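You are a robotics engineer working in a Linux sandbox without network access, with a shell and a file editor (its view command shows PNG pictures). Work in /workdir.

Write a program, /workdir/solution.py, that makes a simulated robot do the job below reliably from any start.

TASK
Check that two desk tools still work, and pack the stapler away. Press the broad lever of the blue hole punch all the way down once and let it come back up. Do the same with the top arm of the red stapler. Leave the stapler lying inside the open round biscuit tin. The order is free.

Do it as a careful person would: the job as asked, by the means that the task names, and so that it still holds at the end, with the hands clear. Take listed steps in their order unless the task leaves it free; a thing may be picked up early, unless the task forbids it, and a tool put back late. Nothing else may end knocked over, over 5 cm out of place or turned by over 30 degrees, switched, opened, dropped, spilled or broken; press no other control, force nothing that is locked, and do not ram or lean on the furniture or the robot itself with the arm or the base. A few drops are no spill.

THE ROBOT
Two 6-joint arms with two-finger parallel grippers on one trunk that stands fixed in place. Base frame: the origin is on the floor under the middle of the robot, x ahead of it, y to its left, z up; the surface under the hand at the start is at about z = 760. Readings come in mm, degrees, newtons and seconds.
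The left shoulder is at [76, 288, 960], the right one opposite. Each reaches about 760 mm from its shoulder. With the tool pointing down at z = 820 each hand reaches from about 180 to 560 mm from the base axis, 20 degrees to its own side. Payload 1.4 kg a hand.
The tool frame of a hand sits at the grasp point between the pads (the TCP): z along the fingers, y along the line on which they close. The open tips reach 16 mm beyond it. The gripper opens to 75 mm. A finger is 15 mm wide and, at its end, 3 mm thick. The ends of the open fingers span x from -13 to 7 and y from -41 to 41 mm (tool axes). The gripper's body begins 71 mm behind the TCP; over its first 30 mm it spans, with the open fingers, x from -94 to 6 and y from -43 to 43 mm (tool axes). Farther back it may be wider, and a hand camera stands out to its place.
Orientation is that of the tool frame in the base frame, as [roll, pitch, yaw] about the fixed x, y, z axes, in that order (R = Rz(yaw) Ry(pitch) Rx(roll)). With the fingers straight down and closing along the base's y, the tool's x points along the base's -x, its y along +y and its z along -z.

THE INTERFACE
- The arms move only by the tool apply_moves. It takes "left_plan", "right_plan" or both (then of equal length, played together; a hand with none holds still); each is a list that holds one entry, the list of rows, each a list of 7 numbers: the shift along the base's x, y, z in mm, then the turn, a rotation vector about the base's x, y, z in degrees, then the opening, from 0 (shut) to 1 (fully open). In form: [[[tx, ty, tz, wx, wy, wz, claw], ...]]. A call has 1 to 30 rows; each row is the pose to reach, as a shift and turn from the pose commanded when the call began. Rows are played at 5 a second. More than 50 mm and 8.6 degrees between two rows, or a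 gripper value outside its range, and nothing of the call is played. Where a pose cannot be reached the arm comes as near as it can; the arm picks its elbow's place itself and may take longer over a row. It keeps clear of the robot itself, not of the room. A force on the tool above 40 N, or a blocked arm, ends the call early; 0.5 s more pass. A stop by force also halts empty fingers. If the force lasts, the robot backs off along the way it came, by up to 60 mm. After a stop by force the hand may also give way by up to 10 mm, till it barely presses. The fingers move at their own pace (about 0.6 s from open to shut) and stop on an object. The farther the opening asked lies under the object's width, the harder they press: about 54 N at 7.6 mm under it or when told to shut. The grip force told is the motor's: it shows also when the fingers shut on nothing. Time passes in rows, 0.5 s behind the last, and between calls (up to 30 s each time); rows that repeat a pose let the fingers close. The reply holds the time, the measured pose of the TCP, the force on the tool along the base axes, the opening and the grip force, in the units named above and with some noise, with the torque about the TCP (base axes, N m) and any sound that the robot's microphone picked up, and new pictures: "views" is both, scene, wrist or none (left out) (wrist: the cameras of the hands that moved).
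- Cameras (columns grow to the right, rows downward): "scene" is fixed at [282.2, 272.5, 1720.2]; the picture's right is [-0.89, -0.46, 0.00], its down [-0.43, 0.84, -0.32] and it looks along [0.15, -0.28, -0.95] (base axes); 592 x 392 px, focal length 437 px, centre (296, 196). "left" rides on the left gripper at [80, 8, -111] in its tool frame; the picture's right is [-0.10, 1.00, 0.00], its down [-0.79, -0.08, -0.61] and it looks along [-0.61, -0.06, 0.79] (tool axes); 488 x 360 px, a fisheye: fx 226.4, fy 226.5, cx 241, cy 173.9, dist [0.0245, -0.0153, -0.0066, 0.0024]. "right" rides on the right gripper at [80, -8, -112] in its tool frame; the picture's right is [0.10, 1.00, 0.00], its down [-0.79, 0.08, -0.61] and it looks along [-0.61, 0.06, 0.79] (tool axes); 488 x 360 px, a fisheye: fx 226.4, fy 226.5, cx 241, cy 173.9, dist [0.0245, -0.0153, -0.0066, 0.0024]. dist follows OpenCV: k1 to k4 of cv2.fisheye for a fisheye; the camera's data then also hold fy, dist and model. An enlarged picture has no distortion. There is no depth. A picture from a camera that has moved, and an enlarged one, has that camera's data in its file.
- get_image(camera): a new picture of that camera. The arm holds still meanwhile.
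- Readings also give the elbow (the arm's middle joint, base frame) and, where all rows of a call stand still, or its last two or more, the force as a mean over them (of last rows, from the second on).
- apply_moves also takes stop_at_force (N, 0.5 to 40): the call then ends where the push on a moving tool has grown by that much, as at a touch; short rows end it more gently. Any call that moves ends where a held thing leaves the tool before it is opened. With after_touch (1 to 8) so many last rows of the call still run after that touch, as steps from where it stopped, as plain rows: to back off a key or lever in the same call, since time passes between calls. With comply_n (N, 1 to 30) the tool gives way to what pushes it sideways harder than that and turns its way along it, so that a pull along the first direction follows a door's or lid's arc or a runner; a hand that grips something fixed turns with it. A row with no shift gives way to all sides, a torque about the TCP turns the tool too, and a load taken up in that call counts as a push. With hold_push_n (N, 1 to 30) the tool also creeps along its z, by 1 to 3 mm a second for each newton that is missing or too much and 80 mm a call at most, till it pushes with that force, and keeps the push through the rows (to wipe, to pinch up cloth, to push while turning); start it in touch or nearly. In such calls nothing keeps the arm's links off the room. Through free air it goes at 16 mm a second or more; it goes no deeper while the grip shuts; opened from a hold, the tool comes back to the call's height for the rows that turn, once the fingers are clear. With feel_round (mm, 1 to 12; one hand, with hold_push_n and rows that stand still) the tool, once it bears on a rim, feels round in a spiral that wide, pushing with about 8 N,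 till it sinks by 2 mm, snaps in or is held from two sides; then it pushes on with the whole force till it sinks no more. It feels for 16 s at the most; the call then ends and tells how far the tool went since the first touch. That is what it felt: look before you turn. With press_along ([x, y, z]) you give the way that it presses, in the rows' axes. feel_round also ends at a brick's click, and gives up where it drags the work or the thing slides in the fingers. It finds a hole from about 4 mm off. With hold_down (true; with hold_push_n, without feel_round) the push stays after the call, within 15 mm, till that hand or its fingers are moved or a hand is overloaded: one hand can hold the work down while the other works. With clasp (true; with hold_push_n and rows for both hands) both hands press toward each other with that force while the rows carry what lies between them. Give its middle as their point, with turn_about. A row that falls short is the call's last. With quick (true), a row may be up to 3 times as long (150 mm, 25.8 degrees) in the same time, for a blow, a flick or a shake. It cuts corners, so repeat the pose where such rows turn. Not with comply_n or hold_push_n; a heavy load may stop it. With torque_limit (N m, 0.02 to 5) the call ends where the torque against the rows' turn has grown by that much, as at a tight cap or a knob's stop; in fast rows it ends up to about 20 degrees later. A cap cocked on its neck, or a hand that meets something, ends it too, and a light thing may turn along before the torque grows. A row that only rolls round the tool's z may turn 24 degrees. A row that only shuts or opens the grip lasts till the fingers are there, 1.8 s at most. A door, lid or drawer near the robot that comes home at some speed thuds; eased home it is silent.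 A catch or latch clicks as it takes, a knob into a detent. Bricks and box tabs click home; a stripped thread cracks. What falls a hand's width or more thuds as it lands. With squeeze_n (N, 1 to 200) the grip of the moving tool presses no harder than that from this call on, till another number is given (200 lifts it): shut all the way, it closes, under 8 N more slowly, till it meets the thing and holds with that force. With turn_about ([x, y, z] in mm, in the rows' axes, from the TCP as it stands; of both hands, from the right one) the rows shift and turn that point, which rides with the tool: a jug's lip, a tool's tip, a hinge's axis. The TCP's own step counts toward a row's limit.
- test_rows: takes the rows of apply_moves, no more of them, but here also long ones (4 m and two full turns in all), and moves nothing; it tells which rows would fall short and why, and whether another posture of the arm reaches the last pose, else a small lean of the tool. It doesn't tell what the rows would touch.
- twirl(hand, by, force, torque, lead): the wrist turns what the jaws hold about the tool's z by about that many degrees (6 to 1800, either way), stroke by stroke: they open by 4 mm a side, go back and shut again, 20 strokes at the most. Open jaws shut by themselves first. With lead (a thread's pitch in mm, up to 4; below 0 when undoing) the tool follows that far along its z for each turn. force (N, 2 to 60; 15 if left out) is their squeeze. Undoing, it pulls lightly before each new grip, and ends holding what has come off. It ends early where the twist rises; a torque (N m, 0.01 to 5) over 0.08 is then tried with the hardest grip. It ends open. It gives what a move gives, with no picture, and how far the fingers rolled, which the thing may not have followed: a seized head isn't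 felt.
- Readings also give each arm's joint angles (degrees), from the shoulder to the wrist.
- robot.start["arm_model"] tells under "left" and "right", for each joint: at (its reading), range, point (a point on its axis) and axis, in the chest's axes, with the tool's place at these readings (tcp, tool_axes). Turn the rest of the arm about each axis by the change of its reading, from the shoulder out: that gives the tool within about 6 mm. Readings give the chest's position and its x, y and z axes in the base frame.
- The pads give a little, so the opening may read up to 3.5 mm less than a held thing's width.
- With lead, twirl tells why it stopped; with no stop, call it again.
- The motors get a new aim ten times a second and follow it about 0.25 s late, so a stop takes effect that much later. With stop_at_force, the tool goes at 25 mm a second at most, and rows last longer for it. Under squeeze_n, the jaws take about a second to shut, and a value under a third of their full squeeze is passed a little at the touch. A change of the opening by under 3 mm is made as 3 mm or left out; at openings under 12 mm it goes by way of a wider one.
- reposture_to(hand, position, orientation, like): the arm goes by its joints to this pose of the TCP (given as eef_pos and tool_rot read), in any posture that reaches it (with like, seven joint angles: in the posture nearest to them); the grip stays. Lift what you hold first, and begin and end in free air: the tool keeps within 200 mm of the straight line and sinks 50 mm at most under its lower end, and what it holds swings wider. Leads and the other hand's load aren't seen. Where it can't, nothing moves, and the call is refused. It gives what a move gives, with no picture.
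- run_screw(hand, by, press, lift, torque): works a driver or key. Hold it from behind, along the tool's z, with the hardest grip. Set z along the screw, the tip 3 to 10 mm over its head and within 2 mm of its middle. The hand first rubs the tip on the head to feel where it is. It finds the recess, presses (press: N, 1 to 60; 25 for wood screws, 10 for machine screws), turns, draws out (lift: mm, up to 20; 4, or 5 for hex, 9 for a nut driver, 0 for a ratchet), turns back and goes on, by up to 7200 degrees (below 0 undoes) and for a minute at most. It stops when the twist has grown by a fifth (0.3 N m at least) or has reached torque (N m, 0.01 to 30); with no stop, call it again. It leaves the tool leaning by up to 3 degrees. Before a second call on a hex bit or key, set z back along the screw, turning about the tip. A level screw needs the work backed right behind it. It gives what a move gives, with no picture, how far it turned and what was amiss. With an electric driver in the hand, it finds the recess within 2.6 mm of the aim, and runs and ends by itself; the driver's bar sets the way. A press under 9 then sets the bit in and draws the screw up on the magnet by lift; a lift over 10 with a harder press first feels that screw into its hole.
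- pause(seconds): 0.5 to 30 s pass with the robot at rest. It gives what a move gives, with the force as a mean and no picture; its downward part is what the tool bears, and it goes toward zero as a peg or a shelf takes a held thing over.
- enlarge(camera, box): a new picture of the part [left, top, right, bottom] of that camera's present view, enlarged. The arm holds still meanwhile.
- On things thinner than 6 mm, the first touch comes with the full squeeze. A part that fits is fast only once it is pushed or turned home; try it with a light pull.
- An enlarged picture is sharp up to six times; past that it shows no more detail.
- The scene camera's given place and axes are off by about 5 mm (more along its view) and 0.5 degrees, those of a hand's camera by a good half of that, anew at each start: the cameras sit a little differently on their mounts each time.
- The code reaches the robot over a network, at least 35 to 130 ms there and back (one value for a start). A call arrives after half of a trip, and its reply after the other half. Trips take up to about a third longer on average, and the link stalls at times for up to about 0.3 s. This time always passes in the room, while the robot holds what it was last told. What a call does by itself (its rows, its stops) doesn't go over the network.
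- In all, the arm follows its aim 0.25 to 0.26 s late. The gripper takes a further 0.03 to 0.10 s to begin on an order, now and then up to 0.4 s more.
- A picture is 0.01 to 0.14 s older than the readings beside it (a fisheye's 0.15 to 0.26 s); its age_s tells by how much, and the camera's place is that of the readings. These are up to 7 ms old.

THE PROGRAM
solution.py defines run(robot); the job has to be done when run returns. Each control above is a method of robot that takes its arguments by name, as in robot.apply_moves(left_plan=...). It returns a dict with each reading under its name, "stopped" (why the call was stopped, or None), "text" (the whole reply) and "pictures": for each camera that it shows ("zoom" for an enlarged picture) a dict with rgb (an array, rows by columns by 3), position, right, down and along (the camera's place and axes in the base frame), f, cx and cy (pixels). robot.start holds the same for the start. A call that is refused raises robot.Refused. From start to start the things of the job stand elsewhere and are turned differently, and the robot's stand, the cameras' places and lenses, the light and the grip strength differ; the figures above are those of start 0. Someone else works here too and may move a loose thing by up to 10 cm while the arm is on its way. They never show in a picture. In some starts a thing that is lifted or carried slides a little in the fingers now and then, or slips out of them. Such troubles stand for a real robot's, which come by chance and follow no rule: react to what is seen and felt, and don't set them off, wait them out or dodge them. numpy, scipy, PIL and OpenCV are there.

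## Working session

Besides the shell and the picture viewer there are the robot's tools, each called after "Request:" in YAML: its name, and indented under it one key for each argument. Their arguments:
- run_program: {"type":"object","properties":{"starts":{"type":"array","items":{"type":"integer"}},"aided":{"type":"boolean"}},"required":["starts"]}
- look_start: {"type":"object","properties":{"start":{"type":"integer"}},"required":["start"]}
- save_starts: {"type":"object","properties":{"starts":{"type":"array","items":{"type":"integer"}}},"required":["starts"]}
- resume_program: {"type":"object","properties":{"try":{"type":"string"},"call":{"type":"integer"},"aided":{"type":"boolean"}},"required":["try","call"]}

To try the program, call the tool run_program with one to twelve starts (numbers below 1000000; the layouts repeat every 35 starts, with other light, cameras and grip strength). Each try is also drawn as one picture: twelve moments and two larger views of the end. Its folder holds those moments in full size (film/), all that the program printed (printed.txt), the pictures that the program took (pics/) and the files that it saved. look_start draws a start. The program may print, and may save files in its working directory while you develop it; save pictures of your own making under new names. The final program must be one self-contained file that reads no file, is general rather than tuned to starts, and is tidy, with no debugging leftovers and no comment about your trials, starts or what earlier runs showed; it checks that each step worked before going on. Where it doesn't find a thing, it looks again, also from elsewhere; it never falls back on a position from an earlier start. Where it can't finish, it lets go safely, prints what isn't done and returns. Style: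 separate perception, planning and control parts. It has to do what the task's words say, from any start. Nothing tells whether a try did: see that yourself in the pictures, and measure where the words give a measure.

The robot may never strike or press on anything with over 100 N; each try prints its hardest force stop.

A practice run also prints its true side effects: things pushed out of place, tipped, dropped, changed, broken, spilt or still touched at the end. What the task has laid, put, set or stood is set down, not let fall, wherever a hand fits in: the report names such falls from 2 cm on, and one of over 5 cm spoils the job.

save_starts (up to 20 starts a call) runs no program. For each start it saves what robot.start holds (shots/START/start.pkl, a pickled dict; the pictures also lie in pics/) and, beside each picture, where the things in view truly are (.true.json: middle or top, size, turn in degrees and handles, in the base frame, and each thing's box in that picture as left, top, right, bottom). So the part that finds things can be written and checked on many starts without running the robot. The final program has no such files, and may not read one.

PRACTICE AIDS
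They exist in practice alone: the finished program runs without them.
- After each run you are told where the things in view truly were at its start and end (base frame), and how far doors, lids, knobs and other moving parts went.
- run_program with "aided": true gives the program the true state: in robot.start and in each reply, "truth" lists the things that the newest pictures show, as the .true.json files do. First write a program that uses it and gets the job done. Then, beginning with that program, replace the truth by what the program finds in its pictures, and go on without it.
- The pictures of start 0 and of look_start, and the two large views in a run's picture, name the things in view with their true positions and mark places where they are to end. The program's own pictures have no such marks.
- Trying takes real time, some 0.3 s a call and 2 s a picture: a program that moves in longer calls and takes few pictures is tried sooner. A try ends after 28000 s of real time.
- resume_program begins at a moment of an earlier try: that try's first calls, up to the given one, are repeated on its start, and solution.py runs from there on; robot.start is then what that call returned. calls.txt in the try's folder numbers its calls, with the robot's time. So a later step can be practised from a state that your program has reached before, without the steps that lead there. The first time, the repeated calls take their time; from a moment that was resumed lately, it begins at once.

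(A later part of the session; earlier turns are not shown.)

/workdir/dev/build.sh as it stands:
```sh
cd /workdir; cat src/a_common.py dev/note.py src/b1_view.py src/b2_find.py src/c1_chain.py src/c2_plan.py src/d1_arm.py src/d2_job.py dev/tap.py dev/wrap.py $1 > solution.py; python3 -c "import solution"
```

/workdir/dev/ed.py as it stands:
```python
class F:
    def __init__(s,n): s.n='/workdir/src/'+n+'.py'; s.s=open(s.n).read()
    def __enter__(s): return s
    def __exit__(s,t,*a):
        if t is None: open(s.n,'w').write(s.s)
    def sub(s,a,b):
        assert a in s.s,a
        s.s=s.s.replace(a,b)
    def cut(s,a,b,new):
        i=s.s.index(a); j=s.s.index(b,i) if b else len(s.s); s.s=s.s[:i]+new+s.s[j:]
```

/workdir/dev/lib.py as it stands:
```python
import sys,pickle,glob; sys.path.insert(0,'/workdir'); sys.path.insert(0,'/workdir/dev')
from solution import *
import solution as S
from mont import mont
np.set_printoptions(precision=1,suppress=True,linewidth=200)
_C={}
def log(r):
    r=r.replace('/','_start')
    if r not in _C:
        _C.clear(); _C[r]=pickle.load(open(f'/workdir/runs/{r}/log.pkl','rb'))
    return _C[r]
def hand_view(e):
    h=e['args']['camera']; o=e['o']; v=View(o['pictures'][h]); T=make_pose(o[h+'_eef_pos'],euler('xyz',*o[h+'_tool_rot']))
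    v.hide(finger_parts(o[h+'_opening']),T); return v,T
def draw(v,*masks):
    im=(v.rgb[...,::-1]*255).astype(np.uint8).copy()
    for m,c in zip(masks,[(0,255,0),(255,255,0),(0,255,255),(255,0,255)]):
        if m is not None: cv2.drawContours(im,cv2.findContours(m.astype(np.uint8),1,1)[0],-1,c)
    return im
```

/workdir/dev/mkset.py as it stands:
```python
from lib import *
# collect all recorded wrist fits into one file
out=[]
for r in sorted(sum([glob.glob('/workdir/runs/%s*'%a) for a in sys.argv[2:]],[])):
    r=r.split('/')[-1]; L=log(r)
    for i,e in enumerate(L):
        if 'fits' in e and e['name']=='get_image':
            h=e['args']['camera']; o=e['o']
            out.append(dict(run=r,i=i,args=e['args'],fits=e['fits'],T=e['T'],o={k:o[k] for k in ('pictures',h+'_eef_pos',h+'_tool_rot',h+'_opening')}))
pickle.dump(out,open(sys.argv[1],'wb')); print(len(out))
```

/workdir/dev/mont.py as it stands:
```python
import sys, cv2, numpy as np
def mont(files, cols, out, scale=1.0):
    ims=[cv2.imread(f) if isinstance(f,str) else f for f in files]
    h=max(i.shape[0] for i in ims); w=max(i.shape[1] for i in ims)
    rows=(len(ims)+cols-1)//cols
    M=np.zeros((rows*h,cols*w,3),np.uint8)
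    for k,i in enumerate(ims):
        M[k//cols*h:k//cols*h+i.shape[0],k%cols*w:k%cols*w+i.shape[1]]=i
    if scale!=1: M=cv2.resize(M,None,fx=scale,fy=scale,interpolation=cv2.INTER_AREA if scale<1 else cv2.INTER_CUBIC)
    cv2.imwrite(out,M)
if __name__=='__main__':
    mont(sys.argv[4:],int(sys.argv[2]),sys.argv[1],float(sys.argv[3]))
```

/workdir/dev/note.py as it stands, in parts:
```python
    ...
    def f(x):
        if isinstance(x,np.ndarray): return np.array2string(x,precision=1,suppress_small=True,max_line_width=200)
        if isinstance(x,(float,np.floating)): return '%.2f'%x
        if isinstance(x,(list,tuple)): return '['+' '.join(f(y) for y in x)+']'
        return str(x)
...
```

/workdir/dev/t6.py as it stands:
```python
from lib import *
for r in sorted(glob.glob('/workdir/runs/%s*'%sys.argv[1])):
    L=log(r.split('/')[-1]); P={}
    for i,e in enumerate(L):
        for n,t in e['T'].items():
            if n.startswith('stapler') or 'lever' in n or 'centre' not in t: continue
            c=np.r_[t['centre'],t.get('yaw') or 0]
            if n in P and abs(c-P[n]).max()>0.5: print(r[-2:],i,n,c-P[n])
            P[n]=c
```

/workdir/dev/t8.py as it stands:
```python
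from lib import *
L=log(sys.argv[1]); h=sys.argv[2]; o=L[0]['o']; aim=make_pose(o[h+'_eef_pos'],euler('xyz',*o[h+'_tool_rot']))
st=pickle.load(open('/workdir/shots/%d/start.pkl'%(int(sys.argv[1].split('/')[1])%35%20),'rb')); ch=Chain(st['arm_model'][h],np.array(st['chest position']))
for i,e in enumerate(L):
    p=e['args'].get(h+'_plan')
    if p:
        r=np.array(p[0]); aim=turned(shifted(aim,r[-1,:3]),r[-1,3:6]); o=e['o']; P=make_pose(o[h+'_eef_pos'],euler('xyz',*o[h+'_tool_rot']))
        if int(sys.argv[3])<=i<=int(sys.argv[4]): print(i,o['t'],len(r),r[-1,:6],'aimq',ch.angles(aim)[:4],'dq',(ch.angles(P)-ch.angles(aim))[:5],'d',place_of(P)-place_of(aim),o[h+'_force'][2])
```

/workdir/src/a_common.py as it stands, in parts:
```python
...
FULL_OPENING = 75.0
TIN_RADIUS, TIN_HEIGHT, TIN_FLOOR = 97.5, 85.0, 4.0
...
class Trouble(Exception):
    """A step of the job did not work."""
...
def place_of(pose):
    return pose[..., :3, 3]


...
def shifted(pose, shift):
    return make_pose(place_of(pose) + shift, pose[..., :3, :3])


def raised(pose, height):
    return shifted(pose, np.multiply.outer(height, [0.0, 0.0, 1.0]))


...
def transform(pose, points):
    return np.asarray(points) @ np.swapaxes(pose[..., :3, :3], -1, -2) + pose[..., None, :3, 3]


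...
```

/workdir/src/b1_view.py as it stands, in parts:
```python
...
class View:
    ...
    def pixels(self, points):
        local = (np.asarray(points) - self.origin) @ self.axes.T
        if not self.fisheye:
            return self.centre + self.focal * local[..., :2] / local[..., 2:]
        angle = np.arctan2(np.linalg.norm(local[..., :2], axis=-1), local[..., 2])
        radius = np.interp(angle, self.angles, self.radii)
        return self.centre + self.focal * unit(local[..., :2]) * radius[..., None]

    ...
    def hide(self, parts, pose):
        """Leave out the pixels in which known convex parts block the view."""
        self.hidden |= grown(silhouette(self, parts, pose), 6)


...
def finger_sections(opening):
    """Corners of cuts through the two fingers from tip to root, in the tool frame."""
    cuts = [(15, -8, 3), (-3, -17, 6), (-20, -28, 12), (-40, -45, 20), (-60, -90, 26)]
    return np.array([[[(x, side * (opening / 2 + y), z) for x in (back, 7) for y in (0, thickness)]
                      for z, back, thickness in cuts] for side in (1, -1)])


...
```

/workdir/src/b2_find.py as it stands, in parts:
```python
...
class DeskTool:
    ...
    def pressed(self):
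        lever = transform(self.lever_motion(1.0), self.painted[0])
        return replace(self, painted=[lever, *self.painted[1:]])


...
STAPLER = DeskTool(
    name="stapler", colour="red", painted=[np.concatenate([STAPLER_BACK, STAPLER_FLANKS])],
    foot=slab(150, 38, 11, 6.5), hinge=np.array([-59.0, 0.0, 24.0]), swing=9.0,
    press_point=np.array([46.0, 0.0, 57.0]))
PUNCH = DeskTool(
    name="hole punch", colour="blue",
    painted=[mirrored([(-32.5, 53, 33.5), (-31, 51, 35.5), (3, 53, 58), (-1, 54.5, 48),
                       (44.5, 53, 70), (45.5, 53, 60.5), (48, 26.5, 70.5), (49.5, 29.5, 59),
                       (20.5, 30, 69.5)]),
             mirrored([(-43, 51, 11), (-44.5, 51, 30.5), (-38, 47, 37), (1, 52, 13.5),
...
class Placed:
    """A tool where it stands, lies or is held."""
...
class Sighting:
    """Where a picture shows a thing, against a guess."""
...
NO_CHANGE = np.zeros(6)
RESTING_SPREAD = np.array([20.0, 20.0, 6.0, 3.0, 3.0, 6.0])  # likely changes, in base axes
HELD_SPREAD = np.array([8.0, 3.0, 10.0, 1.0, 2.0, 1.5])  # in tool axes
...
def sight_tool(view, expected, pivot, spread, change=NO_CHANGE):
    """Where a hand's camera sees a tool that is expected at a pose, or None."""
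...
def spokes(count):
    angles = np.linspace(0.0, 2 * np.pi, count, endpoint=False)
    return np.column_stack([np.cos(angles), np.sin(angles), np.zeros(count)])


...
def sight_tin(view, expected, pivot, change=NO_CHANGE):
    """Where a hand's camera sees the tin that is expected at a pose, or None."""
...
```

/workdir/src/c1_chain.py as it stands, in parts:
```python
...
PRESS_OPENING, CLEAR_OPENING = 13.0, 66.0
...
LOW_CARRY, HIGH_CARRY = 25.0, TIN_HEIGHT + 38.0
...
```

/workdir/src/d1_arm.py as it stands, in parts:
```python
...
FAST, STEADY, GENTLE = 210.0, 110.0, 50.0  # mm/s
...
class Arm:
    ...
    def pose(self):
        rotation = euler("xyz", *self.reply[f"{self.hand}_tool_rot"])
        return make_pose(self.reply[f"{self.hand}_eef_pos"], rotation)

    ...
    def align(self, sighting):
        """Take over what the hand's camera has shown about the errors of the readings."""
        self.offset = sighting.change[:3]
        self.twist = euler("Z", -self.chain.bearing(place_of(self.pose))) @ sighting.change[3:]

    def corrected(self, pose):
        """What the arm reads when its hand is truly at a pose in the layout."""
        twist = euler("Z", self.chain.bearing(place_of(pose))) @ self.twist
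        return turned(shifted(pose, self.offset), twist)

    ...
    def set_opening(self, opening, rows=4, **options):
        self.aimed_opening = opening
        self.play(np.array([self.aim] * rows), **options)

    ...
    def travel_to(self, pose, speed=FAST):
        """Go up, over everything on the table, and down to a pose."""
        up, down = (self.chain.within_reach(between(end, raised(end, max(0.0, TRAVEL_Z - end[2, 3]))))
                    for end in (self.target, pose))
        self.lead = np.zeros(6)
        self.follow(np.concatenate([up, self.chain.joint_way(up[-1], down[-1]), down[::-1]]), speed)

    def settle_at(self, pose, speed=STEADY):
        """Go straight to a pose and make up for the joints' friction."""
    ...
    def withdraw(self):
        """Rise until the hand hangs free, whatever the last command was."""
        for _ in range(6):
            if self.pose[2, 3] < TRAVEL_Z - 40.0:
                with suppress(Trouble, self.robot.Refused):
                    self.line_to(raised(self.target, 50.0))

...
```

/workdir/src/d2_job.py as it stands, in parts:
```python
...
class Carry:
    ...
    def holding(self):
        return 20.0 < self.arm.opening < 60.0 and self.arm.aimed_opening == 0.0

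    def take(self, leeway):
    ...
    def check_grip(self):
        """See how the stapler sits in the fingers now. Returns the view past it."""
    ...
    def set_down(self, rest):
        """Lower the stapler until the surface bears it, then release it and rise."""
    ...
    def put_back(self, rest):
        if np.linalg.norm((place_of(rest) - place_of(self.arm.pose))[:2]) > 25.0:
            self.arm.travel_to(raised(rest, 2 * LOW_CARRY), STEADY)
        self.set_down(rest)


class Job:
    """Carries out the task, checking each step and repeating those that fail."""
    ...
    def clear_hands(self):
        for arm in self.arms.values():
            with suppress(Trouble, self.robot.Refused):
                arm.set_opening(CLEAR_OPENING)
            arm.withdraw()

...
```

View /workdir/dev/m1.png

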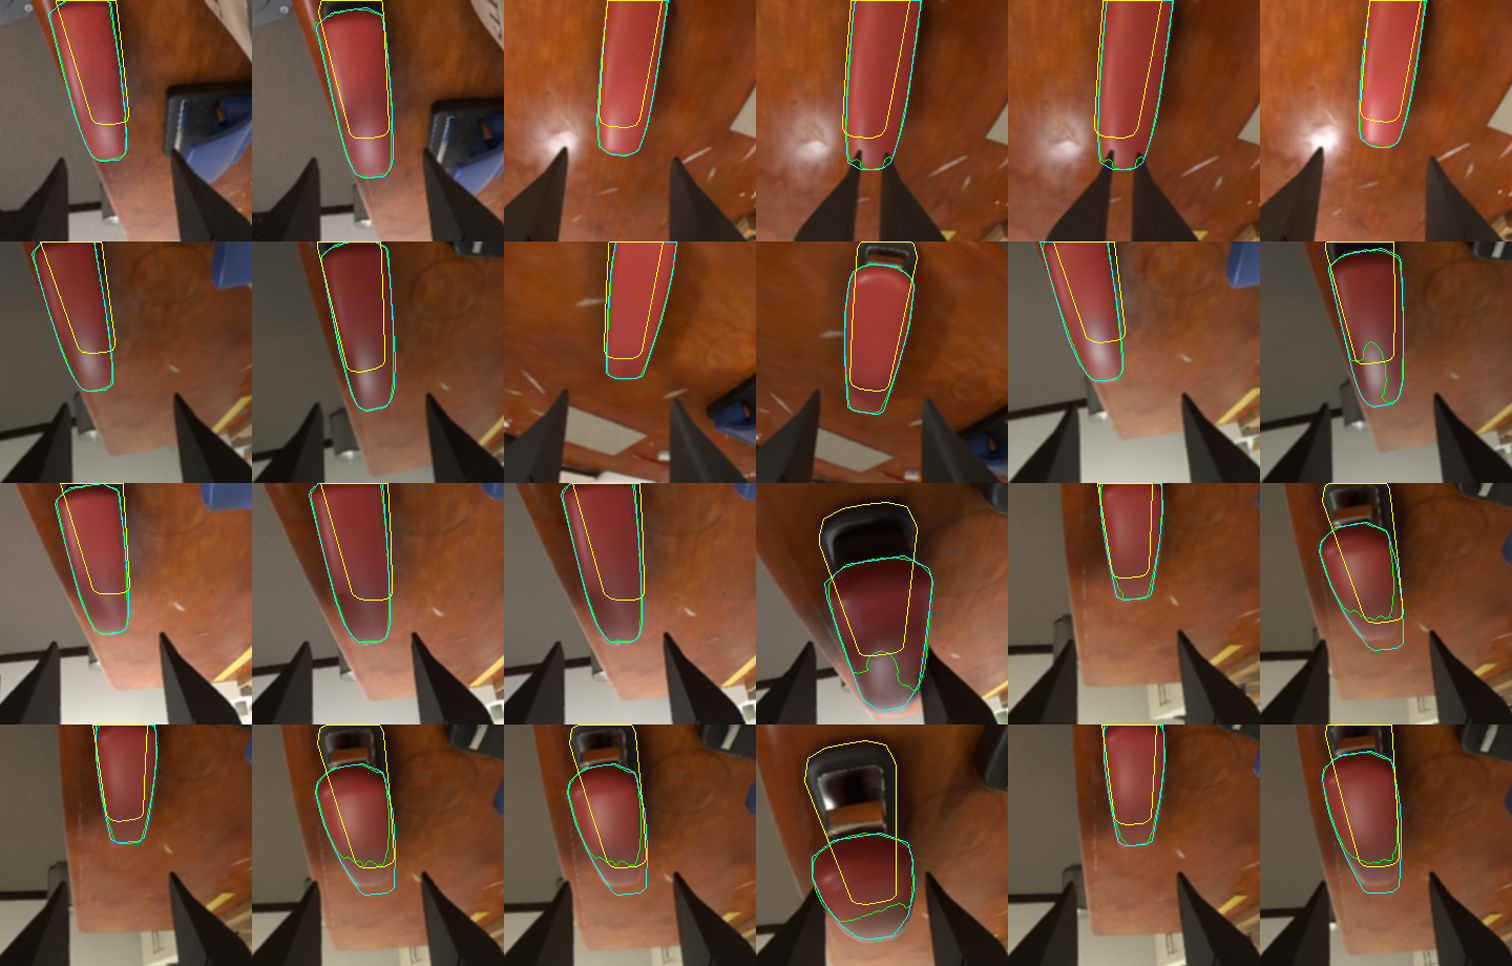

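```bash
cd /workdir/dev && python3 - <<'EOF'
from ed import F
with F('a_common') as f:
    f.sub('''def turned(pose, vector):''','''def backed(pose, height):
    """A hand's pose drawn back along its fingers until it is `height` higher."""
    return shifted(pose, height * pose[:3, 2] / pose[2, 2])


def turned(pose, vector):''')
with F('b2_find') as f:
    f.sub("np.array([20.0, 20.0, 6.0, 3.0, 3.0, 6.0])","np.array([20.0, 20.0, 6.0, 2.0, 2.0, 6.0])")
with F('d1_arm') as f:
    f.sub('''    @property
    def upward_force(self):''','''    @property
    def grips(self):
        return self.aimed_opening == 0.0 and self.opening > 20.0

    @property
    def upward_force(self):''')
    f.cut("    def withdraw(self):","        for _ in range(6)",'''    def withdraw(self):
        """Let go, and rise until the hand hangs free, whatever the last command was."""
        if self.grips:
            with suppress(Trouble, self.robot.Refused):
                self.set_opening(FULL_OPENING)
''')
with F('d2_job') as f:
    f.cut("class Approach:","def push_lever",'''class Approach:
    """Guides a hand to a resting tool by its camera, and notices if the tool is moved."""

    STAYED_PUT = 14.0  # two sightings of a tool that has not moved lie closer than this

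    def __init__(self, arm, placed, leeway):
        self.arm, self.placed, self.leeway = arm, placed, leeway
        self.seen = Sighting(NO_CHANGE, placed.pose, 0.0)

    def look(self, expected, change, limit):
        seen = sight_tool(self.arm.view(), expected, self.arm.pivot, RESTING_SPREAD, change)
        if (seen is None or np.linalg.norm((seen.change - change)[:2]) > limit
                or abs(seen.change[5]) > self.leeway / 4):
            raise Trouble(f"the {self.placed.tool.name} is not where it was")
        return seen

    def hover(self, target, height, opening=CLEAR_OPENING):
        """Bring the open hand to `height` above a target. Returns the target as the arm reads it."""
        self.arm.set_opening(opening)
        self.arm.travel_to(backed(target, height + 15.0))
        for limit in (self.leeway, self.STAYED_PUT):
            self.seen = self.look(self.placed, self.seen.change, limit)
            self.arm.align(self.seen)
            self.arm.settle_at(backed(self.arm.corrected(target), height))
        return self.arm.corrected(target)

    def confirm(self):
        self.look(Placed(self.placed.tool, self.seen.pose), NO_CHANGE, self.STAYED_PUT)

    def lever_is_up(self):
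        view, down = self.arm.view(), replace(self.placed, tool=self.placed.tool.pressed())
        up, down = (sight_tool(view, placed, self.arm.pivot, RESTING_SPREAD, self.seen.change)
                    for placed in (self.placed, down))
        return down is None or (up is not None and down.misfit > 0.8 * up.misfit)


''')
    f.sub("approach.look()","approach.confirm()")
    f.sub('''        self.grip = transfer.grip
''','''        self.grip = self.first_grip = transfer.grip
''')
    f.sub('''            if self.holding():
                self.put_back(origin @ self.grip)
''','''            self.put_back(origin @ self.grip)
''')
    f.cut("    def holding(self):","    def take(","")
    f.sub('''        self.check_grip()
        arm.lift, arm.lead''','''        self.check_grip()
        self.first_grip = self.grip
        arm.lift, arm.lead''')
    f.sub("if not self.holding():","if not self.arm.grips:")
    f.sub("self.transfer.grip[2, 3] + 10.0","self.first_grip[2, 3] + 10.0")
    f.cut("    def put_back(","class Job",'''    def put_back(self, rest):
        """Return the stapler to where it was taken, if it is still in the fingers."""
        self.arm.set_opening(0.0)
        if self.arm.grips:
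            if np.linalg.norm((place_of(rest) - place_of(self.arm.pose))[:2]) > 25.0:
                self.arm.travel_to(raised(rest, 2 * LOW_CARRY), STEADY)
            self.set_down(rest)


''')
    f.cut("    def clear_hands(self):","    def attempt","")
    f.sub('''                self.clear_hands()
''','''                for arm in self.arms.values():
                    arm.withdraw()
''')
EOF
cat > hook2.py <<'EOF'

# the scene camera misses everything in the first surveys; the tin is misplaced once
_st={'s':0,'tin':0}
_survey=Job.survey; _close=Job.close_up; _tin=locate_tin; _plan=plan_transfer
def _s(self):
    _st['s']+=1; return _survey(self)
Job.survey=_s
Job.close_up=lambda self,scene,kind: None if _st['s']==(1 if kind is PUNCH else 2) else _close(self,scene,kind)
def locate_tin(view): return None if _st['s'] in (1,) and not view.fisheye else _tin(view)
def plan_transfer(chains,layout):
    t=_plan(chains,layout)
    if t.into_tin and not _st['tin']:
        _st['tin']=1; d=np.array([-30.0,60.0*(1 if t.hand=='left' else -1),0])
        layout.tin=shifted(layout.tin,d); t.goal=shifted(t.goal,d)
    return t
EOF
sh build.sh dev/hook2.py
```

```text
(no output)
```

Request:
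run_program:
  starts: [45,46,47]
  aided: true

```text
start 45: the program ran to its end; ended at 215 s after 162 calls; force stops 0; side effects: none; picture: runs/013_start45/film.png
truly, at the start (base frame, mm): hole punch lever middle [480.0, 0.0, 818.0], turned to -0.0 degrees (shut 0.0, open 16.0); stapler arm middle [546.0, -143.0, 801.0], turned to -0.0 degrees (shut 0.0, open 9.0); stapler middle [545.0, -144.0, 776.0], turned 57.0 degrees; biscuit tin middle [474.0, 208.0, 802.0], turned -35.0 degrees; lid middle [470.0, 480.0, 777.0], turned -90.0 degrees; hole punch middle [490.0, 0.0, 779.0], turned -90.0 degrees; glue pot middle [705.0, 385.0, 783.0], turned -90.0 degrees; bone folder middle [704.0, 202.0, 763.0], turned -78.0 degrees; grey board middle [695.0, -155.0, 761.0], turned -4.0 degrees; ruler middle [680.0, -560.0, 761.0], turned -88.0 degrees; sponge middle [715.0, 530.0, 775.0]; eraser middle [680.0, 10.0, 766.0], turned -65.0 degrees; iron weight middle [828.0, -288.0, 799.0], turned -90.0 degrees; foil sheet middle [824.0, 365.0, 761.0], its own corners [[776.0, 440.0, 761.0], [773.0, 291.0, 760.0], [873.0, 289.0, 760.0], [875.0, 439.0, 761.0]], 100% lying open
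truly, at the end (base frame, mm): hole punch lever middle [480.0, 0.0, 818.0], turned to -0.0 degrees (shut 0.0, open 16.0); stapler arm middle [477.0, 207.0, 805.0], turned to -0.0 degrees (shut 0.0, open 9.0); stapler middle [478.0, 207.0, 780.0], turned 170.0 degrees; biscuit tin middle [474.0, 208.0, 802.0], turned -35.0 degrees; lid middle [470.0, 480.0, 777.0], turned -90.0 degrees; ruler middle [680.0, -560.0, 761.0], turned -88.0 degrees
truly, parts that move: hole punch lever turns from 0 (shut) to 16 (open) degrees: -0 at the start, -0 to 16 on the way, -0 at the end; stapler arm turns from 0 (shut) to 9 (open) degrees: -0 at the start, -0 to 9 on the way, -0 at the end; fifth signature turns from 0 (shut) to 175 (open) degrees: -0 at the start, -0 to -0 on the way, -0 at the end; third signature turns from 0 (shut) to 175 (open) degrees: -0 at the start, -0 to -0 on the way, -0 at the end; fourth signature turns from 0 (shut) to 175 (open) degrees: -0 at the start, -0 to -0 on the way, -0 at the end
Done.

start 46: the program ran to its end; ended at 308 s after 223 calls; force stops 0; side effects: punch was pushed out of place; button tin was pushed out of place; picture: runs/013_start46/film.png
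truly, at the start (base frame, mm): hole punch lever middle [430.0, -50.0, 818.0], turned to -0.0 degrees (shut 0.0, open 16.0); stapler arm middle [411.0, -281.0, 801.0], turned to -0.0 degrees (shut 0.0, open 9.0); stapler middle [412.0, -282.0, 776.0], turned 113.0 degrees; biscuit tin middle [427.0, 151.0, 802.0], turned -174.0 degrees; lid middle [420.0, 430.0, 777.0], turned -90.0 degrees; hole punch middle [440.0, -50.0, 779.0], turned -90.0 degrees; glue pot middle [655.0, 335.0, 783.0], turned -90.0 degrees; grey board middle [645.0, -205.0, 761.0], turned -4.0 degrees; bone folder middle [654.0, 152.0, 763.0], turned -78.0 degrees; sponge middle [665.0, 480.0, 775.0]; eraser middle [630.0, -40.0, 766.0], turned -65.0 degrees; iron weight middle [778.0, -338.0, 799.0], turned -90.0 degrees; foil sheet middle [774.0, 315.0, 761.0], its own corners [[726.0, 390.0, 761.0], [723.0, 241.0, 760.0], [823.0, 239.0, 760.0], [825.0, 389.0, 761.0]], 100% lying open; ruler middle [630.0, -610.0, 761.0], turned -88.0 degrees; pencil middle [685.0, -25.0, 764.0], turned -96.0 degrees; cotton rag middle [646.0, 624.0, 770.0], its own corners [[684.0, 668.0, 761.0], [737.0, 605.0, 761.0], [581.0, 543.0, 761.0], [607.0, 651.0, 765.0]], 64% lying open
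truly, at the end (base frame, mm): hole punch lever middle [470.0, -401.0, 818.0], turned to -0.0 degrees (shut 0.0, open 16.0); stapler arm middle [459.0, -261.0, 805.0], turned to -0.0 degrees (shut 0.0, open 9.0); stapler middle [459.0, -262.0, 780.0], turned 90.0 degrees; biscuit tin middle [455.0, -245.0, 802.0], turned -158.0 degrees; lid middle [420.0, 430.0, 777.0], turned -90.0 degrees; hole punch middle [480.0, -399.0, 779.0], turned -77.0 degrees; ruler middle [630.0, -610.0, 761.0], turned -88.0 degrees; sponge middle [665.0, 480.0, 775.0]; cotton rag middle [646.0, 624.0, 770.0], its own corners [[684.0, 668.0, 761.0], [737.0, 605.0, 761.0], [581.0, 543.0, 761.0], [607.0, 651.0, 765.0]], 64% lying open
truly, parts that move: hole punch lever turns from 0 (shut) to 16 (open) degrees: -0 at the start, -0 to 16 on the way, -0 at the end; stapler arm turns from 0 (shut) to 9 (open) degrees: -0 at the start, -0 to 9 on the way, -0 at the end; third signature turns from 0 (shut) to 175 (open) degrees: -0 at the start, -0 to -0 on the way, -0 at the end
Setback: the stapler is not where it was.
Setback: the stapler has slid down in the fingers.
Setback: the stapler has slid down in the fingers.
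Setback: the right arm stopped: out of reach.
Done.

start 47: the program ran to its end; ended at 163 s after 122 calls; force stops 0; side effects: none; picture: runs/013_start47/film.png
truly, at the start (base frame, mm): hole punch lever middle [430.0, -50.0, 818.0], turned to -0.0 degrees (shut 0.0, open 16.0); stapler arm middle [389.0, -247.0, 801.0], turned to -0.0 degrees (shut 0.0, open 9.0); stapler middle [389.0, -246.0, 776.0], turned -91.0 degrees; biscuit tin middle [423.0, 166.0, 802.0], turned 173.0 degrees; lid middle [420.0, 430.0, 777.0], turned -90.0 degrees; hole punch middle [440.0, -50.0, 779.0], turned -90.0 degrees; glue pot middle [655.0, 335.0, 783.0], turned -90.0 degrees; grey board middle [645.0, -205.0, 761.0], turned -4.0 degrees; bone folder middle [654.0, 152.0, 763.0], turned -78.0 degrees; sponge middle [665.0, 480.0, 775.0]; eraser middle [630.0, -40.0, 766.0], turned -65.0 degrees; iron weight middle [778.0, -338.0, 799.0], turned -90.0 degrees; foil sheet middle [774.0, 315.0, 761.0], its own corners [[726.0, 390.0, 761.0], [723.0, 241.0, 760.0], [823.0, 239.0, 760.0], [825.0, 389.0, 761.0]], 100% lying open; ruler middle [630.0, -610.0, 761.0], turned -88.0 degrees; pencil middle [685.0, -25.0, 764.0], turned -96.0 degrees; cotton rag middle [646.0, 624.0, 770.0], its own corners [[684.0, 668.0, 761.0], [737.0, 605.0, 761.0], [581.0, 543.0, 761.0], [607.0, 651.0, 765.0]], 64% lying open
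truly, at the end (base frame, mm): hole punch lever middle [430.0, -50.0, 818.0], turned to -0.0 degrees (shut 0.0, open 16.0); stapler arm middle [422.0, 168.0, 805.0], turned to -0.0 degrees (shut 0.0, open 9.0); stapler middle [423.0, 169.0, 780.0], turned -131.0 degrees; biscuit tin middle [423.0, 166.0, 802.0], turned 173.0 degrees; lid middle [420.0, 430.0, 777.0], turned -90.0 degrees; ruler middle [630.0, -610.0, 761.0], turned -88.0 degrees; sponge middle [665.0, 480.0, 775.0]; cotton rag middle [646.0, 624.0, 770.0], its own corners [[684.0, 668.0, 761.0], [737.0, 605.0, 761.0], [581.0, 543.0, 761.0], [607.0, 651.0, 765.0]], 64% lying open; glue pot middle [655.0, 335.0, 783.0], turned -90.0 degrees
truly, parts that move: hole punch lever turns from 0 (shut) to 16 (open) degrees: -0 at the start, -0 to 16 on the way, -0 at the end; stapler arm turns from 0 (shut) to 9 (open) degrees: -0 at the start, -0 to 9 on the way, -0 at the end
Done.
```

```bash
cd /workdir/dev && grep -v "locate\|sight stap\|sight hole" ../runs/013_start46/notes.txt | cut -c1-230 | awk '$1>95' | grep -v "miss" ; awk '$1>200' ../runs/013_start46/notes.txt | grep miss; python3 t8.py 013/46 right 203 222; python3 t6.py 013; grep -h "survey\|sight tin" ../runs/013_start45/notes.txt ../runs/013_start47/notes.txt
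```

```text
 99 closed 35.20 [ 0.3 -0.7  1.1] [-0.1 -0.4  0.2]
101 held [ 0.8  0.4 -2. ] 35.20 [[461.00 -275.00 776.00] 90.00 0 [760.00 792.00]]
106 held [-1.3  1.  24.3] 34.80 [[462.00 -278.00 777.00] 92.00 2 [760.00 793.00]]
106 TROUBLE in carry the stapler has slid down in the fingers 34.80 [[462.00 -278.00 777.00] 92.00 2 [760.00 793.00]]
110   lower 14.15 13.25 -0.30 [[464.00 -274.00 790.00] 90.00 2 [773.00 808.00]]
111   lower 13.25 6.25 0.10 [[458.00 -275.00 784.00] 90.00 2 [766.00 801.00]]
112   lower 6.25 6.85 -1.80 [[461.00 -274.00 784.00] 90.00 2 [767.00 802.00]]
113   lower 6.85 1.35 -0.50 [[458.00 -275.00 779.00] 90.00 3 [761.00 797.00]]
114   lower 1.35 0.65 -1.50 [[460.00 -275.00 778.00] 90.00 2 [761.00 795.00]]
115   lower 0.65 -0.95 0.70 [[461.00 -275.00 777.00] 90.00 2 [760.00 794.00]]
118 released [[458.00 -275.00 776.00] 90.00 0 [760.00 792.00]]
119 SETBACK the stapler has slid down in the fingers
123 survey [[ 433.6  -48.1 -179.8] [ 452.6 -270.4  -89.9] [418.  151.2   0. ]] True
123 options [[29.74 left True] [30.73 left False] [33.81 left False] [2.06 right True] [5.52 right False] [4.03 right False]]
123 plan right [ 0.  0. 34.] [-26.8   0.  -50.3] [418.  151.2 764. ] -130.00 True
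137 closed 35.20 [0.8 0.1 0.1] [-0.  -0.4  0.2]
139 held [ 0.6  0.6 -2.6] 35.20 [[458.00 -275.00 776.00] 90.00 0 [760.00 792.00]]
142 held [-1.3  0.3 15.9] 34.80 [[458.00 -278.00 776.00] 91.00 0 [760.00 792.00]]
142 TROUBLE in carry the stapler has slid down in the fingers 34.80 [[458.00 -278.00 776.00] 91.00 0 [760.00 792.00]]
146   lower 13.53 11.43 -2.60 [[461.00 -276.00 787.00] 90.00 1 [770.00 804.00]]
147   lower 11.43 5.23 1.20 [[456.00 -276.00 782.00] 90.00 1 [765.00 799.00]]
148   lower 5.23 4.63 -2.10 [[461.00 -275.00 781.00] 90.00 1 [764.00 797.00]]
149   lower 4.63 -0.27 0.50 [[457.00 -275.00 776.00] 90.00 0 [760.00 793.00]]
150   lower -0.27 0.13 -0.30 [[458.00 -275.00 776.00] 90.00 0 [760.00 793.00]]
151   lower 0.13 -0.47 1.70 [[458.00 -275.00 776.00] 90.00 0 [760.00 793.00]]
154 released [[455.00 -275.00 776.00] 90.00 0 [760.00 792.00]]
155 SETBACK the stapler has slid down in the fingers
160 survey [[ 433.6  -48.1 -179.8] [ 449.9 -270.5  -90. ] [417.9 151.1   0. ]] True
160 options [[29.74 left True] [30.73 left False] [33.82 left False] [2.05 right True] [5.52 right False] [4.03 right False]]
160 plan right [ 0.  0. 34.] [-26.8   0.  -50.3] [417.9 151.1 764. ] -130.00 True
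174 closed 35.20 [ 0.1 -0.9  0.1] [-0.1 -0.4  0.1]
176 held [ 1.3  0.7 -3. ] 35.20 [[455.00 -275.00 776.00] 90.00 0 [760.00 792.00]]
180 held [ 1.5  0.8 -2.8] 35.20 [[457.00 -277.00 798.00] 90.00 1 [781.00 816.00]]
183 held [ 1.9  0.6 -2.7] 35.20 [[455.00 -275.00 892.00] 90.00 1 [875.00 909.00]]
189 held [0.7 0.5 0.7] 35.20 [[428.00 136.00 887.00] 52.00 2 [869.00 906.00]]
189 sight tin [-2.8 19.1 -2.3  5.1 -2.6 -0. ] 0.55
192 held [0.6 0.  0.8] 35.20 [[422.00 161.00 872.00] 52.00 1 [855.00 889.00]]
192 sight tin [-3.3 26.3 -1.7  4.3 -2.9  0. ] 0.68
195 held [ 0.3  0.5 -1. ] 35.20 [[422.00 169.00 859.00] 52.00 1 [842.00 877.00]]
195 sight tin [-2.3 24.1 -2.4  5.8 -1.5  0. ] 0.68
199 held [-0.1  0.8 -1.4] 35.20 [[419.00 164.00 801.00] 51.00 3 [780.00 821.00]]
203   lower 25.95 25.85 4.10 [[421.00 167.00 784.00] 51.00 3 [764.00 804.00]]
204   lower 25.85 24.75 9.40 [[421.00 167.00 783.00] 51.00 3 [764.00 803.00]]
206    [call 206 t=278.9] None [right hand out of reach, approached as far as the arm can: row 1 (row 1: the arm can't take that pose from this posture; short by 0.0 mm and 3.0 degrees)]
206 TROUBLE in carry the right arm stopped: out of reach 44.00 [[421.00 166.00 780.00] 51.00 0 [764.00 796.00]]
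213   lower 11.43 11.53 6.90 [[459.00 -263.00 782.00] 90.00 1 [764.00 800.00]]
214   lower 11.53 9.03 8.80 [[459.00 -263.00 781.00] 90.00 1 [764.00 797.00]]
217 released [[459.00 -262.00 780.00] 90.00 0 [764.00 796.00]]
218 SETBACK the right arm stopped: out of reach
223 survey [[ 475.4 -393.7 -166.4] [ 454.5 -259.4  -90. ] [ 450.4 -239.3    0. ]] True
201   miss [  0.1  -2.6 -12.1] [-0.2  2.1  0.5 -0.1  0.1 -0. ]
202   miss [ -0.1  -2.8 -11.9] [-0.3  2.5  0.5 -0.4 -0.  -0.1]
210   miss [-2.8 -7.8  5.5] [0. 0. 0. 0. 0. 0.]
211   miss [-3.3 -7.6  3.9] [ 0.4 -0.4 -1.   2.   2.5  0.9]
212   miss [-3.5 -7.4  2.6] [ 0.4 -1.  -1.3  2.5  2.5  1.3]
203 274.0 3 [ 1.3 -0.3  3.2  0.5 -0.4 -0. ] aimq [53.  70.1 23.6 57.1] dq [ 0.5 -1.2 -1.8  3.3 -0.1] d [-6.4  1.5 18. ] 4.1
204 275.7 5 [-10.3 -13.2 -24.2  -3.5   2.8   0. ] aimq [53.  71.7 24.6 59. ] dq [ 0.4 -3.1 -2.1  1.  -0.4] d [ 3.5 14.6 41.1] 9.4
205 277.1 4 [ 2.9  3.8 13.9  0.9 -0.7 -0. ] aimq [53.  71.2 22.8 60.2] dq [ 0.4 -2.1 -1.4  0.6 -0.6] d [ 0.9 10.7 27.5] 5.6
206 278.9 3 [0. 0. 0. 0. 0. 0.] aimq [53.  71.2 22.8 60.2] dq [ 0.4 -2.  -1.9  1.  -0.7] d [ 0.6 11.6 29.5] 0.6
207 280.6 4 [0. 0. 0. 0. 0. 0.] aimq [53.  71.2 22.8 60.2] dq [ 0.4 -2.  -1.8  0.8 -0.6] d [ 0.6 11.5 29.2] 0.7
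208 285.6 22 [  81.8 -332.4  105.8   -7.8    1.4   27.9] aimq [16.4 37.4 59.  72.6] dq [-0.3  1.1  2.3 -3.  -6. ] d [ -4.   15.  -16.4] -3.9
209 288.4 11 [ -42.7 -119.3  -77.     6.1    0.7   11.3] aimq [-2.  33.4 83.9 62. ] dq [-0.   0.3 -1.5  1.8 -6.1] d [ 3.  17.7  7.9] 1.5
210 290.2 6 [  0.   0. -36.   0.   0.  -0.] aimq [-2.  37.4 86.6 55.3] dq [-0.  -1.8 -2.2  4.1 -6.7] d [ 3.3 19.4 24. ] 10.0
211 291.4 3 [-2.3 -4.8  5.3 -2.5  1.1 -0.4] aimq [-1.6 36.9 85.8 57.3] dq [ 0.  -1.1 -2.2  3.1 -8.2] d [ 6.1 24.  20.3] 6.3
212 292.7 3 [ 0.9  0.2  4.7 -0.  -0.2 -0.3] aimq [-1.5 36.3 85.6 57.8] dq [-0.  -0.6 -2.3  3.  -8.1] d [ 5.4 23.6 16.9] 5.9
213 294.1 4 [ 6.8  2.3  0.5  0.7 -1.7 -0.2] aimq [-1.5 36.1 85.9 55.8] dq [ 0.  -0.4 -2.5  4.6 -7.3] d [-0.3 21.8 16.5] 6.9
214 295.5 4 [-6.7 -2.7 -9.9 -0.9  1.7 -0. ] aimq [-1.5 37.3 86.2 55.9] dq [ 0.2 -1.5 -2.6  3.9 -8. ] d [ 6.  24.6 23.9] 8.8
215 296.9 4 [ 1.3  0.7 10.6  0.2 -0.4  0. ] aimq [-1.5 36.  85.7 57.3] dq [ 0.1 -0.3 -2.2  2.8 -7.8] d [ 4.6 23.7 14.8] 5.9
216 298.3 3 [0. 0. 0. 0. 0. 0.] aimq [-1.5 36.  85.7 57.3] dq [-1.1  0.6 -2.1  2.8 -3.6] d [1.7 3.2 5.5] 3.2
217 299.6 2 [0. 0. 0. 0. 0. 0.] aimq [-1.5 36.  85.7 57.3] dq [-1.1  0.7 -2.1  2.8 -3.5] d [2.  2.8 5.2] 1.5
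218 301.6 7 [-2.6  0.1 58.9  0.   0.  -0. ] aimq [-1.5 29.8 80.9 68.3] dq [-1.   2.1 -1.3  2.  -3.4] d [-2.8  3.3 -6.8] -2.2
219 303.2 5 [-2.4  0.  50.2  0.   0.  -0. ] aimq [-1.5 26.3 74.4 78.4] dq [-1.1  2.1 -1.1  1.9 -3.4] d [-2.8  3.1 -7.1] -1.4
220 307.8 20 [-157.4 -217.2   38.8   -3.     7.7 -129.6] aimq [-41.1   4.7  93.5  66.8] dq [-0.2 -2.   2.6 -3.1 -1.4] d [ 1.9  1.2 -1.2] 0.0
46 208 biscuit tin [  53. -288.    0.   11.]
46 208 hole punch [  42. -242.    0.    0.]
46 209 biscuit tin [ -25. -108.    0.    5.]
46 209 hole punch [  -2. -106.    0.   13.]
46 216 hole punch [ 0. -1.  0.  0.]
  8 survey [[488.9  -7.3 179.1] [ 544.9 -152.2 -123.8] [473.4 205.6   0. ]] True
 38 survey [[492.   -8.  179.4] [ 538.9 -149.7 -122. ] [477.1 199.6   0. ]] True
 66 survey [[492.   -8.  179.4] [ 544.9 -152.2 -123.8] [477.1 199.6   0. ]] True
105 survey [[491.9  -8.  179.3] [ 400.2 -175.2  -90.4] [477.1 199.6   0. ]] True
138 sight tin [ 31.9 -46.8   2.6  -0.8   0.3  -0. ] 0.53
142 sight tin [ 32.1 -50.1   2.8  -0.6   0.2   0. ] 0.53
146 sight tin [ 34.2 -53.9   1.7   0.9   1.4   0. ] 0.59
162 survey [[492.   -8.  179.4] [482.  199.4 -10.7] [477.3 199.6   0. ]] True
  8 survey [[ 453.1  -61.4 -178.4] [ 390.8 -249.6   89.5] [428.5 159.2   0. ]] True
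 39 survey [[ 440.5  -50.4 -179.3] [ 407.1 -268.2   90.2] [420.3 169.1   0. ]] True
 67 survey [[ 440.4  -50.4 -179.2] [ 390.9 -249.7   89.5] [420.3 169.1   0. ]] True
 98 sight tin [28.  63.5  2.   1.7 -3.7  0. ] 0.63
101 sight tin [33.  65.2  5.4  0.8 -2.6  0. ] 0.50
105 sight tin [35.9 64.9  6.1  0.2 -1.7  0. ] 0.49
122 survey [[ 440.5  -50.5 -179.3] [421.2 171.6  50. ] [420.4 169.3   0. ]] True
```

```bash
cd /workdir/dev && python3 mkset.py set1.pkl 009 010 011 013 && cat > t17.py <<'EOF'
from lib import *
D=[e for e in pickle.load(open('set1.pkl','rb')) if any(f[0]=='sight_tin' for f in e['fits'])]
def prep():
    out=[]
    for e in D:
        v,T=hand_view(e); h=e['args']['camera']; v.hide([finger_sections(e['o'][h+'_opening']).reshape(-1,3)],T)
        s=sight_tool(v,Placed(STAPLER,e['fits'][0][1][0][2],False),T,HELD_SPREAD); v.hide([STAPLER.corners],s.pose)
        true=np.array(e['T']['stapler']['centre'])-np.r_[e['T']['biscuit tin']['centre'][:2],760]
        out.append((e,v,T,transform(s.pose,[[0,0,16]])[0],true))
    return out
def evaluate(P,verbose=True,show=()):
    E=[];ims=[];ch=None
    for e,v,T,c,true in P:
        exp,piv,c0=e['fits'][1][1]; first=not c0.any()
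        s=S.sight_tin(v,exp,piv,NO_CHANGE if first or ch is None else ch)
        if verbose and first: print('\n',e['run'][1:3]+'/'+e['run'][9:],e['i'],'dz %3.0f'%(true[2]+760-c[2]),end=' ')
        if s is None: print('none',e['run'],e['i'],end=' '); ch=None; continue
        ch=s.change; err=c-place_of(exp)-ch[:3]-true; E.append(np.r_[np.hypot(*err[:2]),abs(err[2]),s.misfit])
        if verbose: print(err.round().astype(int),ch[3:5].round().astype(int),'%.2f'%s.misfit,end=' ')
        if (e['run'],e['i']) in show:
            im=draw(v,v.hidden)
            for z,col in ((85,(255,255,0)),(4,(0,255,255))):
                for p in v.pixels(transform(s.pose,TIN_RADIUS*spokes(50)+[0,0,z])): cv2.circle(im,tuple(p.round().astype(int)),1,col,-1)
            ims.append(im[:230,50:440])
    print('\n',np.percentile(E,[50,90,100],axis=0).round(2).tolist())
    if ims: mont(ims,2,'m1.png',1.9)
if __name__=='__main__': evaluate(prep(),show=[('013_start46',i) for i in (189,192,195)]+[('010_start15',149)])
EOF
python3 t17.py
```

```text
579

 09/13 134 dz  -3 [-3 -2 -1] [-1  0] 0.51 [-2 -2  4] [-1  0] 0.48 [-2 -2  4] [-1  0] 0.48 
 09/14 91 dz  -4 [ 0 -2  3] [0 1] 0.51 [-2 -3 -3] [0 1] 0.52 [-2 -2 -4] [0 1] 0.50 
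 09/15 136 dz   5 [-1 -2 -2] [1 3] 0.60 [-4 -2 -3] [1 5] 0.57 [-2 -3 -5] [0 4] 0.53 
 09/16 111 dz -17 [-1 -2  4] [3 0] 0.50 [-3 -2  2] [3 0] 0.47 [-3 -2  1] [3 0] 0.38 
 09/6 95 dz -10 [-2  1 -4] [ 2 -1] 0.49 [-3  1 -7] [ 2 -2] 0.57 [-3  1 -4] [ 2 -1] 0.47 
 09/7 135 dz  -9 [-2 -4 -2] [-2 -4] 0.44 [-6 -2 -6] [-1 -2] 0.62 [-4 -5 -7] [-1 -2] 0.65 
 10/15 149 dz   6 [ 1 -3 -1] [1 2] 0.63 [ 0 -3  2] [0 4] 0.50 [ 1 -2  5] [1 5] 0.61 [ 2 -1  7] [0 4] 0.46 
 10/16 135 dz  -1 [-1 -1  1] [1 0] 0.52 [-1 -1  4] [2 0] 0.48 [ 0 -2  6] [1 1] 0.58 [ 1 -2  7] [1 0] 0.38 
 10/18 92 dz  -8 [-2 -2 -1] [2 0] 0.47 [ 0 -4  1] [1 0] 0.62 [ 0 -1  4] [2 0] 0.50 [0 1 6] [2 0] 0.38 
 10/19 131 dz -13 [-1  2  3] [ 1 -4] 0.56 [ 0 -3  2] [ 0 -3] 0.54 [ 1 -2  3] [ 0 -3] 0.57 [ 1 -1  4] [ 0 -3] 0.57 
 10/37 156 dz -10 [ 0 -2  4] [-2 -2] 0.45 [ 0 -4  3] [-3 -1] 0.49 [-1 -2  4] [-2  0] 0.57 [0 0 7] [-3 -1] 0.57 
 10/39 189 dz   4 [ 0 -3  3] [-2  1] 0.55 [ 2 -3  5] [-1  2] 0.53 [ 1 -2  6] [-1  2] 0.47 [ 0 -2  8] [-1  2] 0.53 
 11/15 136 dz   2 [ 2 -1  3] [1 3] 0.62 [ 1 -1  2] [0 3] 0.54 [ 1 -1  5] [0 3] 0.52 
 11/16 154 dz  -3 [-3  1  3] [1 0] 0.53 [-4  1  2] [1 0] 0.58 [-5  1  2] [1 2] 0.59 
 11/17 173 dz   2 [ 7 -1  6] [4 2] 0.53 [5 1 6] [4 3] 0.45 [5 1 6] [4 3] 0.60 
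 11/19 108 dz -14 [0 3 3] [ 1 -4] 0.52 [0 1 3] [ 1 -4] 0.52 [0 1 3] [ 1 -4] 0.52 
 11/35 133 dz  -3 [ 0 -3  2] [2 0] 0.57 [ 1 -1  2] [3 1] 0.62 [ 0 -1  2] [3 2] 0.62 
 11/36 90 dz  -1 [ 1 -2  3] [0 2] 0.51 [ 1 -2  3] [0 2] 0.50 [ 1 -1  6] [1 2] 0.48 
 11/38 92 dz   1 [ 3 -1  3] [-2  1] 0.62 [ 3 -1  2] [-2  1] 0.64 [1 0 3] [-1  2] 0.52 
 11/40 88 dz -11 [2 0 3] [ 1 -3] 0.52 [0 0 3] [ 1 -1] 0.56 [1 0 4] [ 1 -2] 0.45 
 13/45 138 dz  -3 [ 2 -4  0] [-1  0] 0.53 [ 1 -3  0] [-1  0] 0.53 [-2  1  1] [1 1] 0.59 
 13/46 189 dz -20 [ 7 -9 22] [ 5 -3] 0.55 [  7 -16  22] [ 4 -3] 0.68 [  5 -14  25] [ 6 -2] 0.68 
 13/47 98 dz -11 [7 1 9] [ 2 -4] 0.63 [ 1 -1  5] [ 1 -3] 0.50 [ 0 -2  5] [ 0 -2] 0.49 
 [[2.61, 3.36, 0.52], [5.36, 6.84, 0.62], [17.4, 24.5, 0.68]]
```

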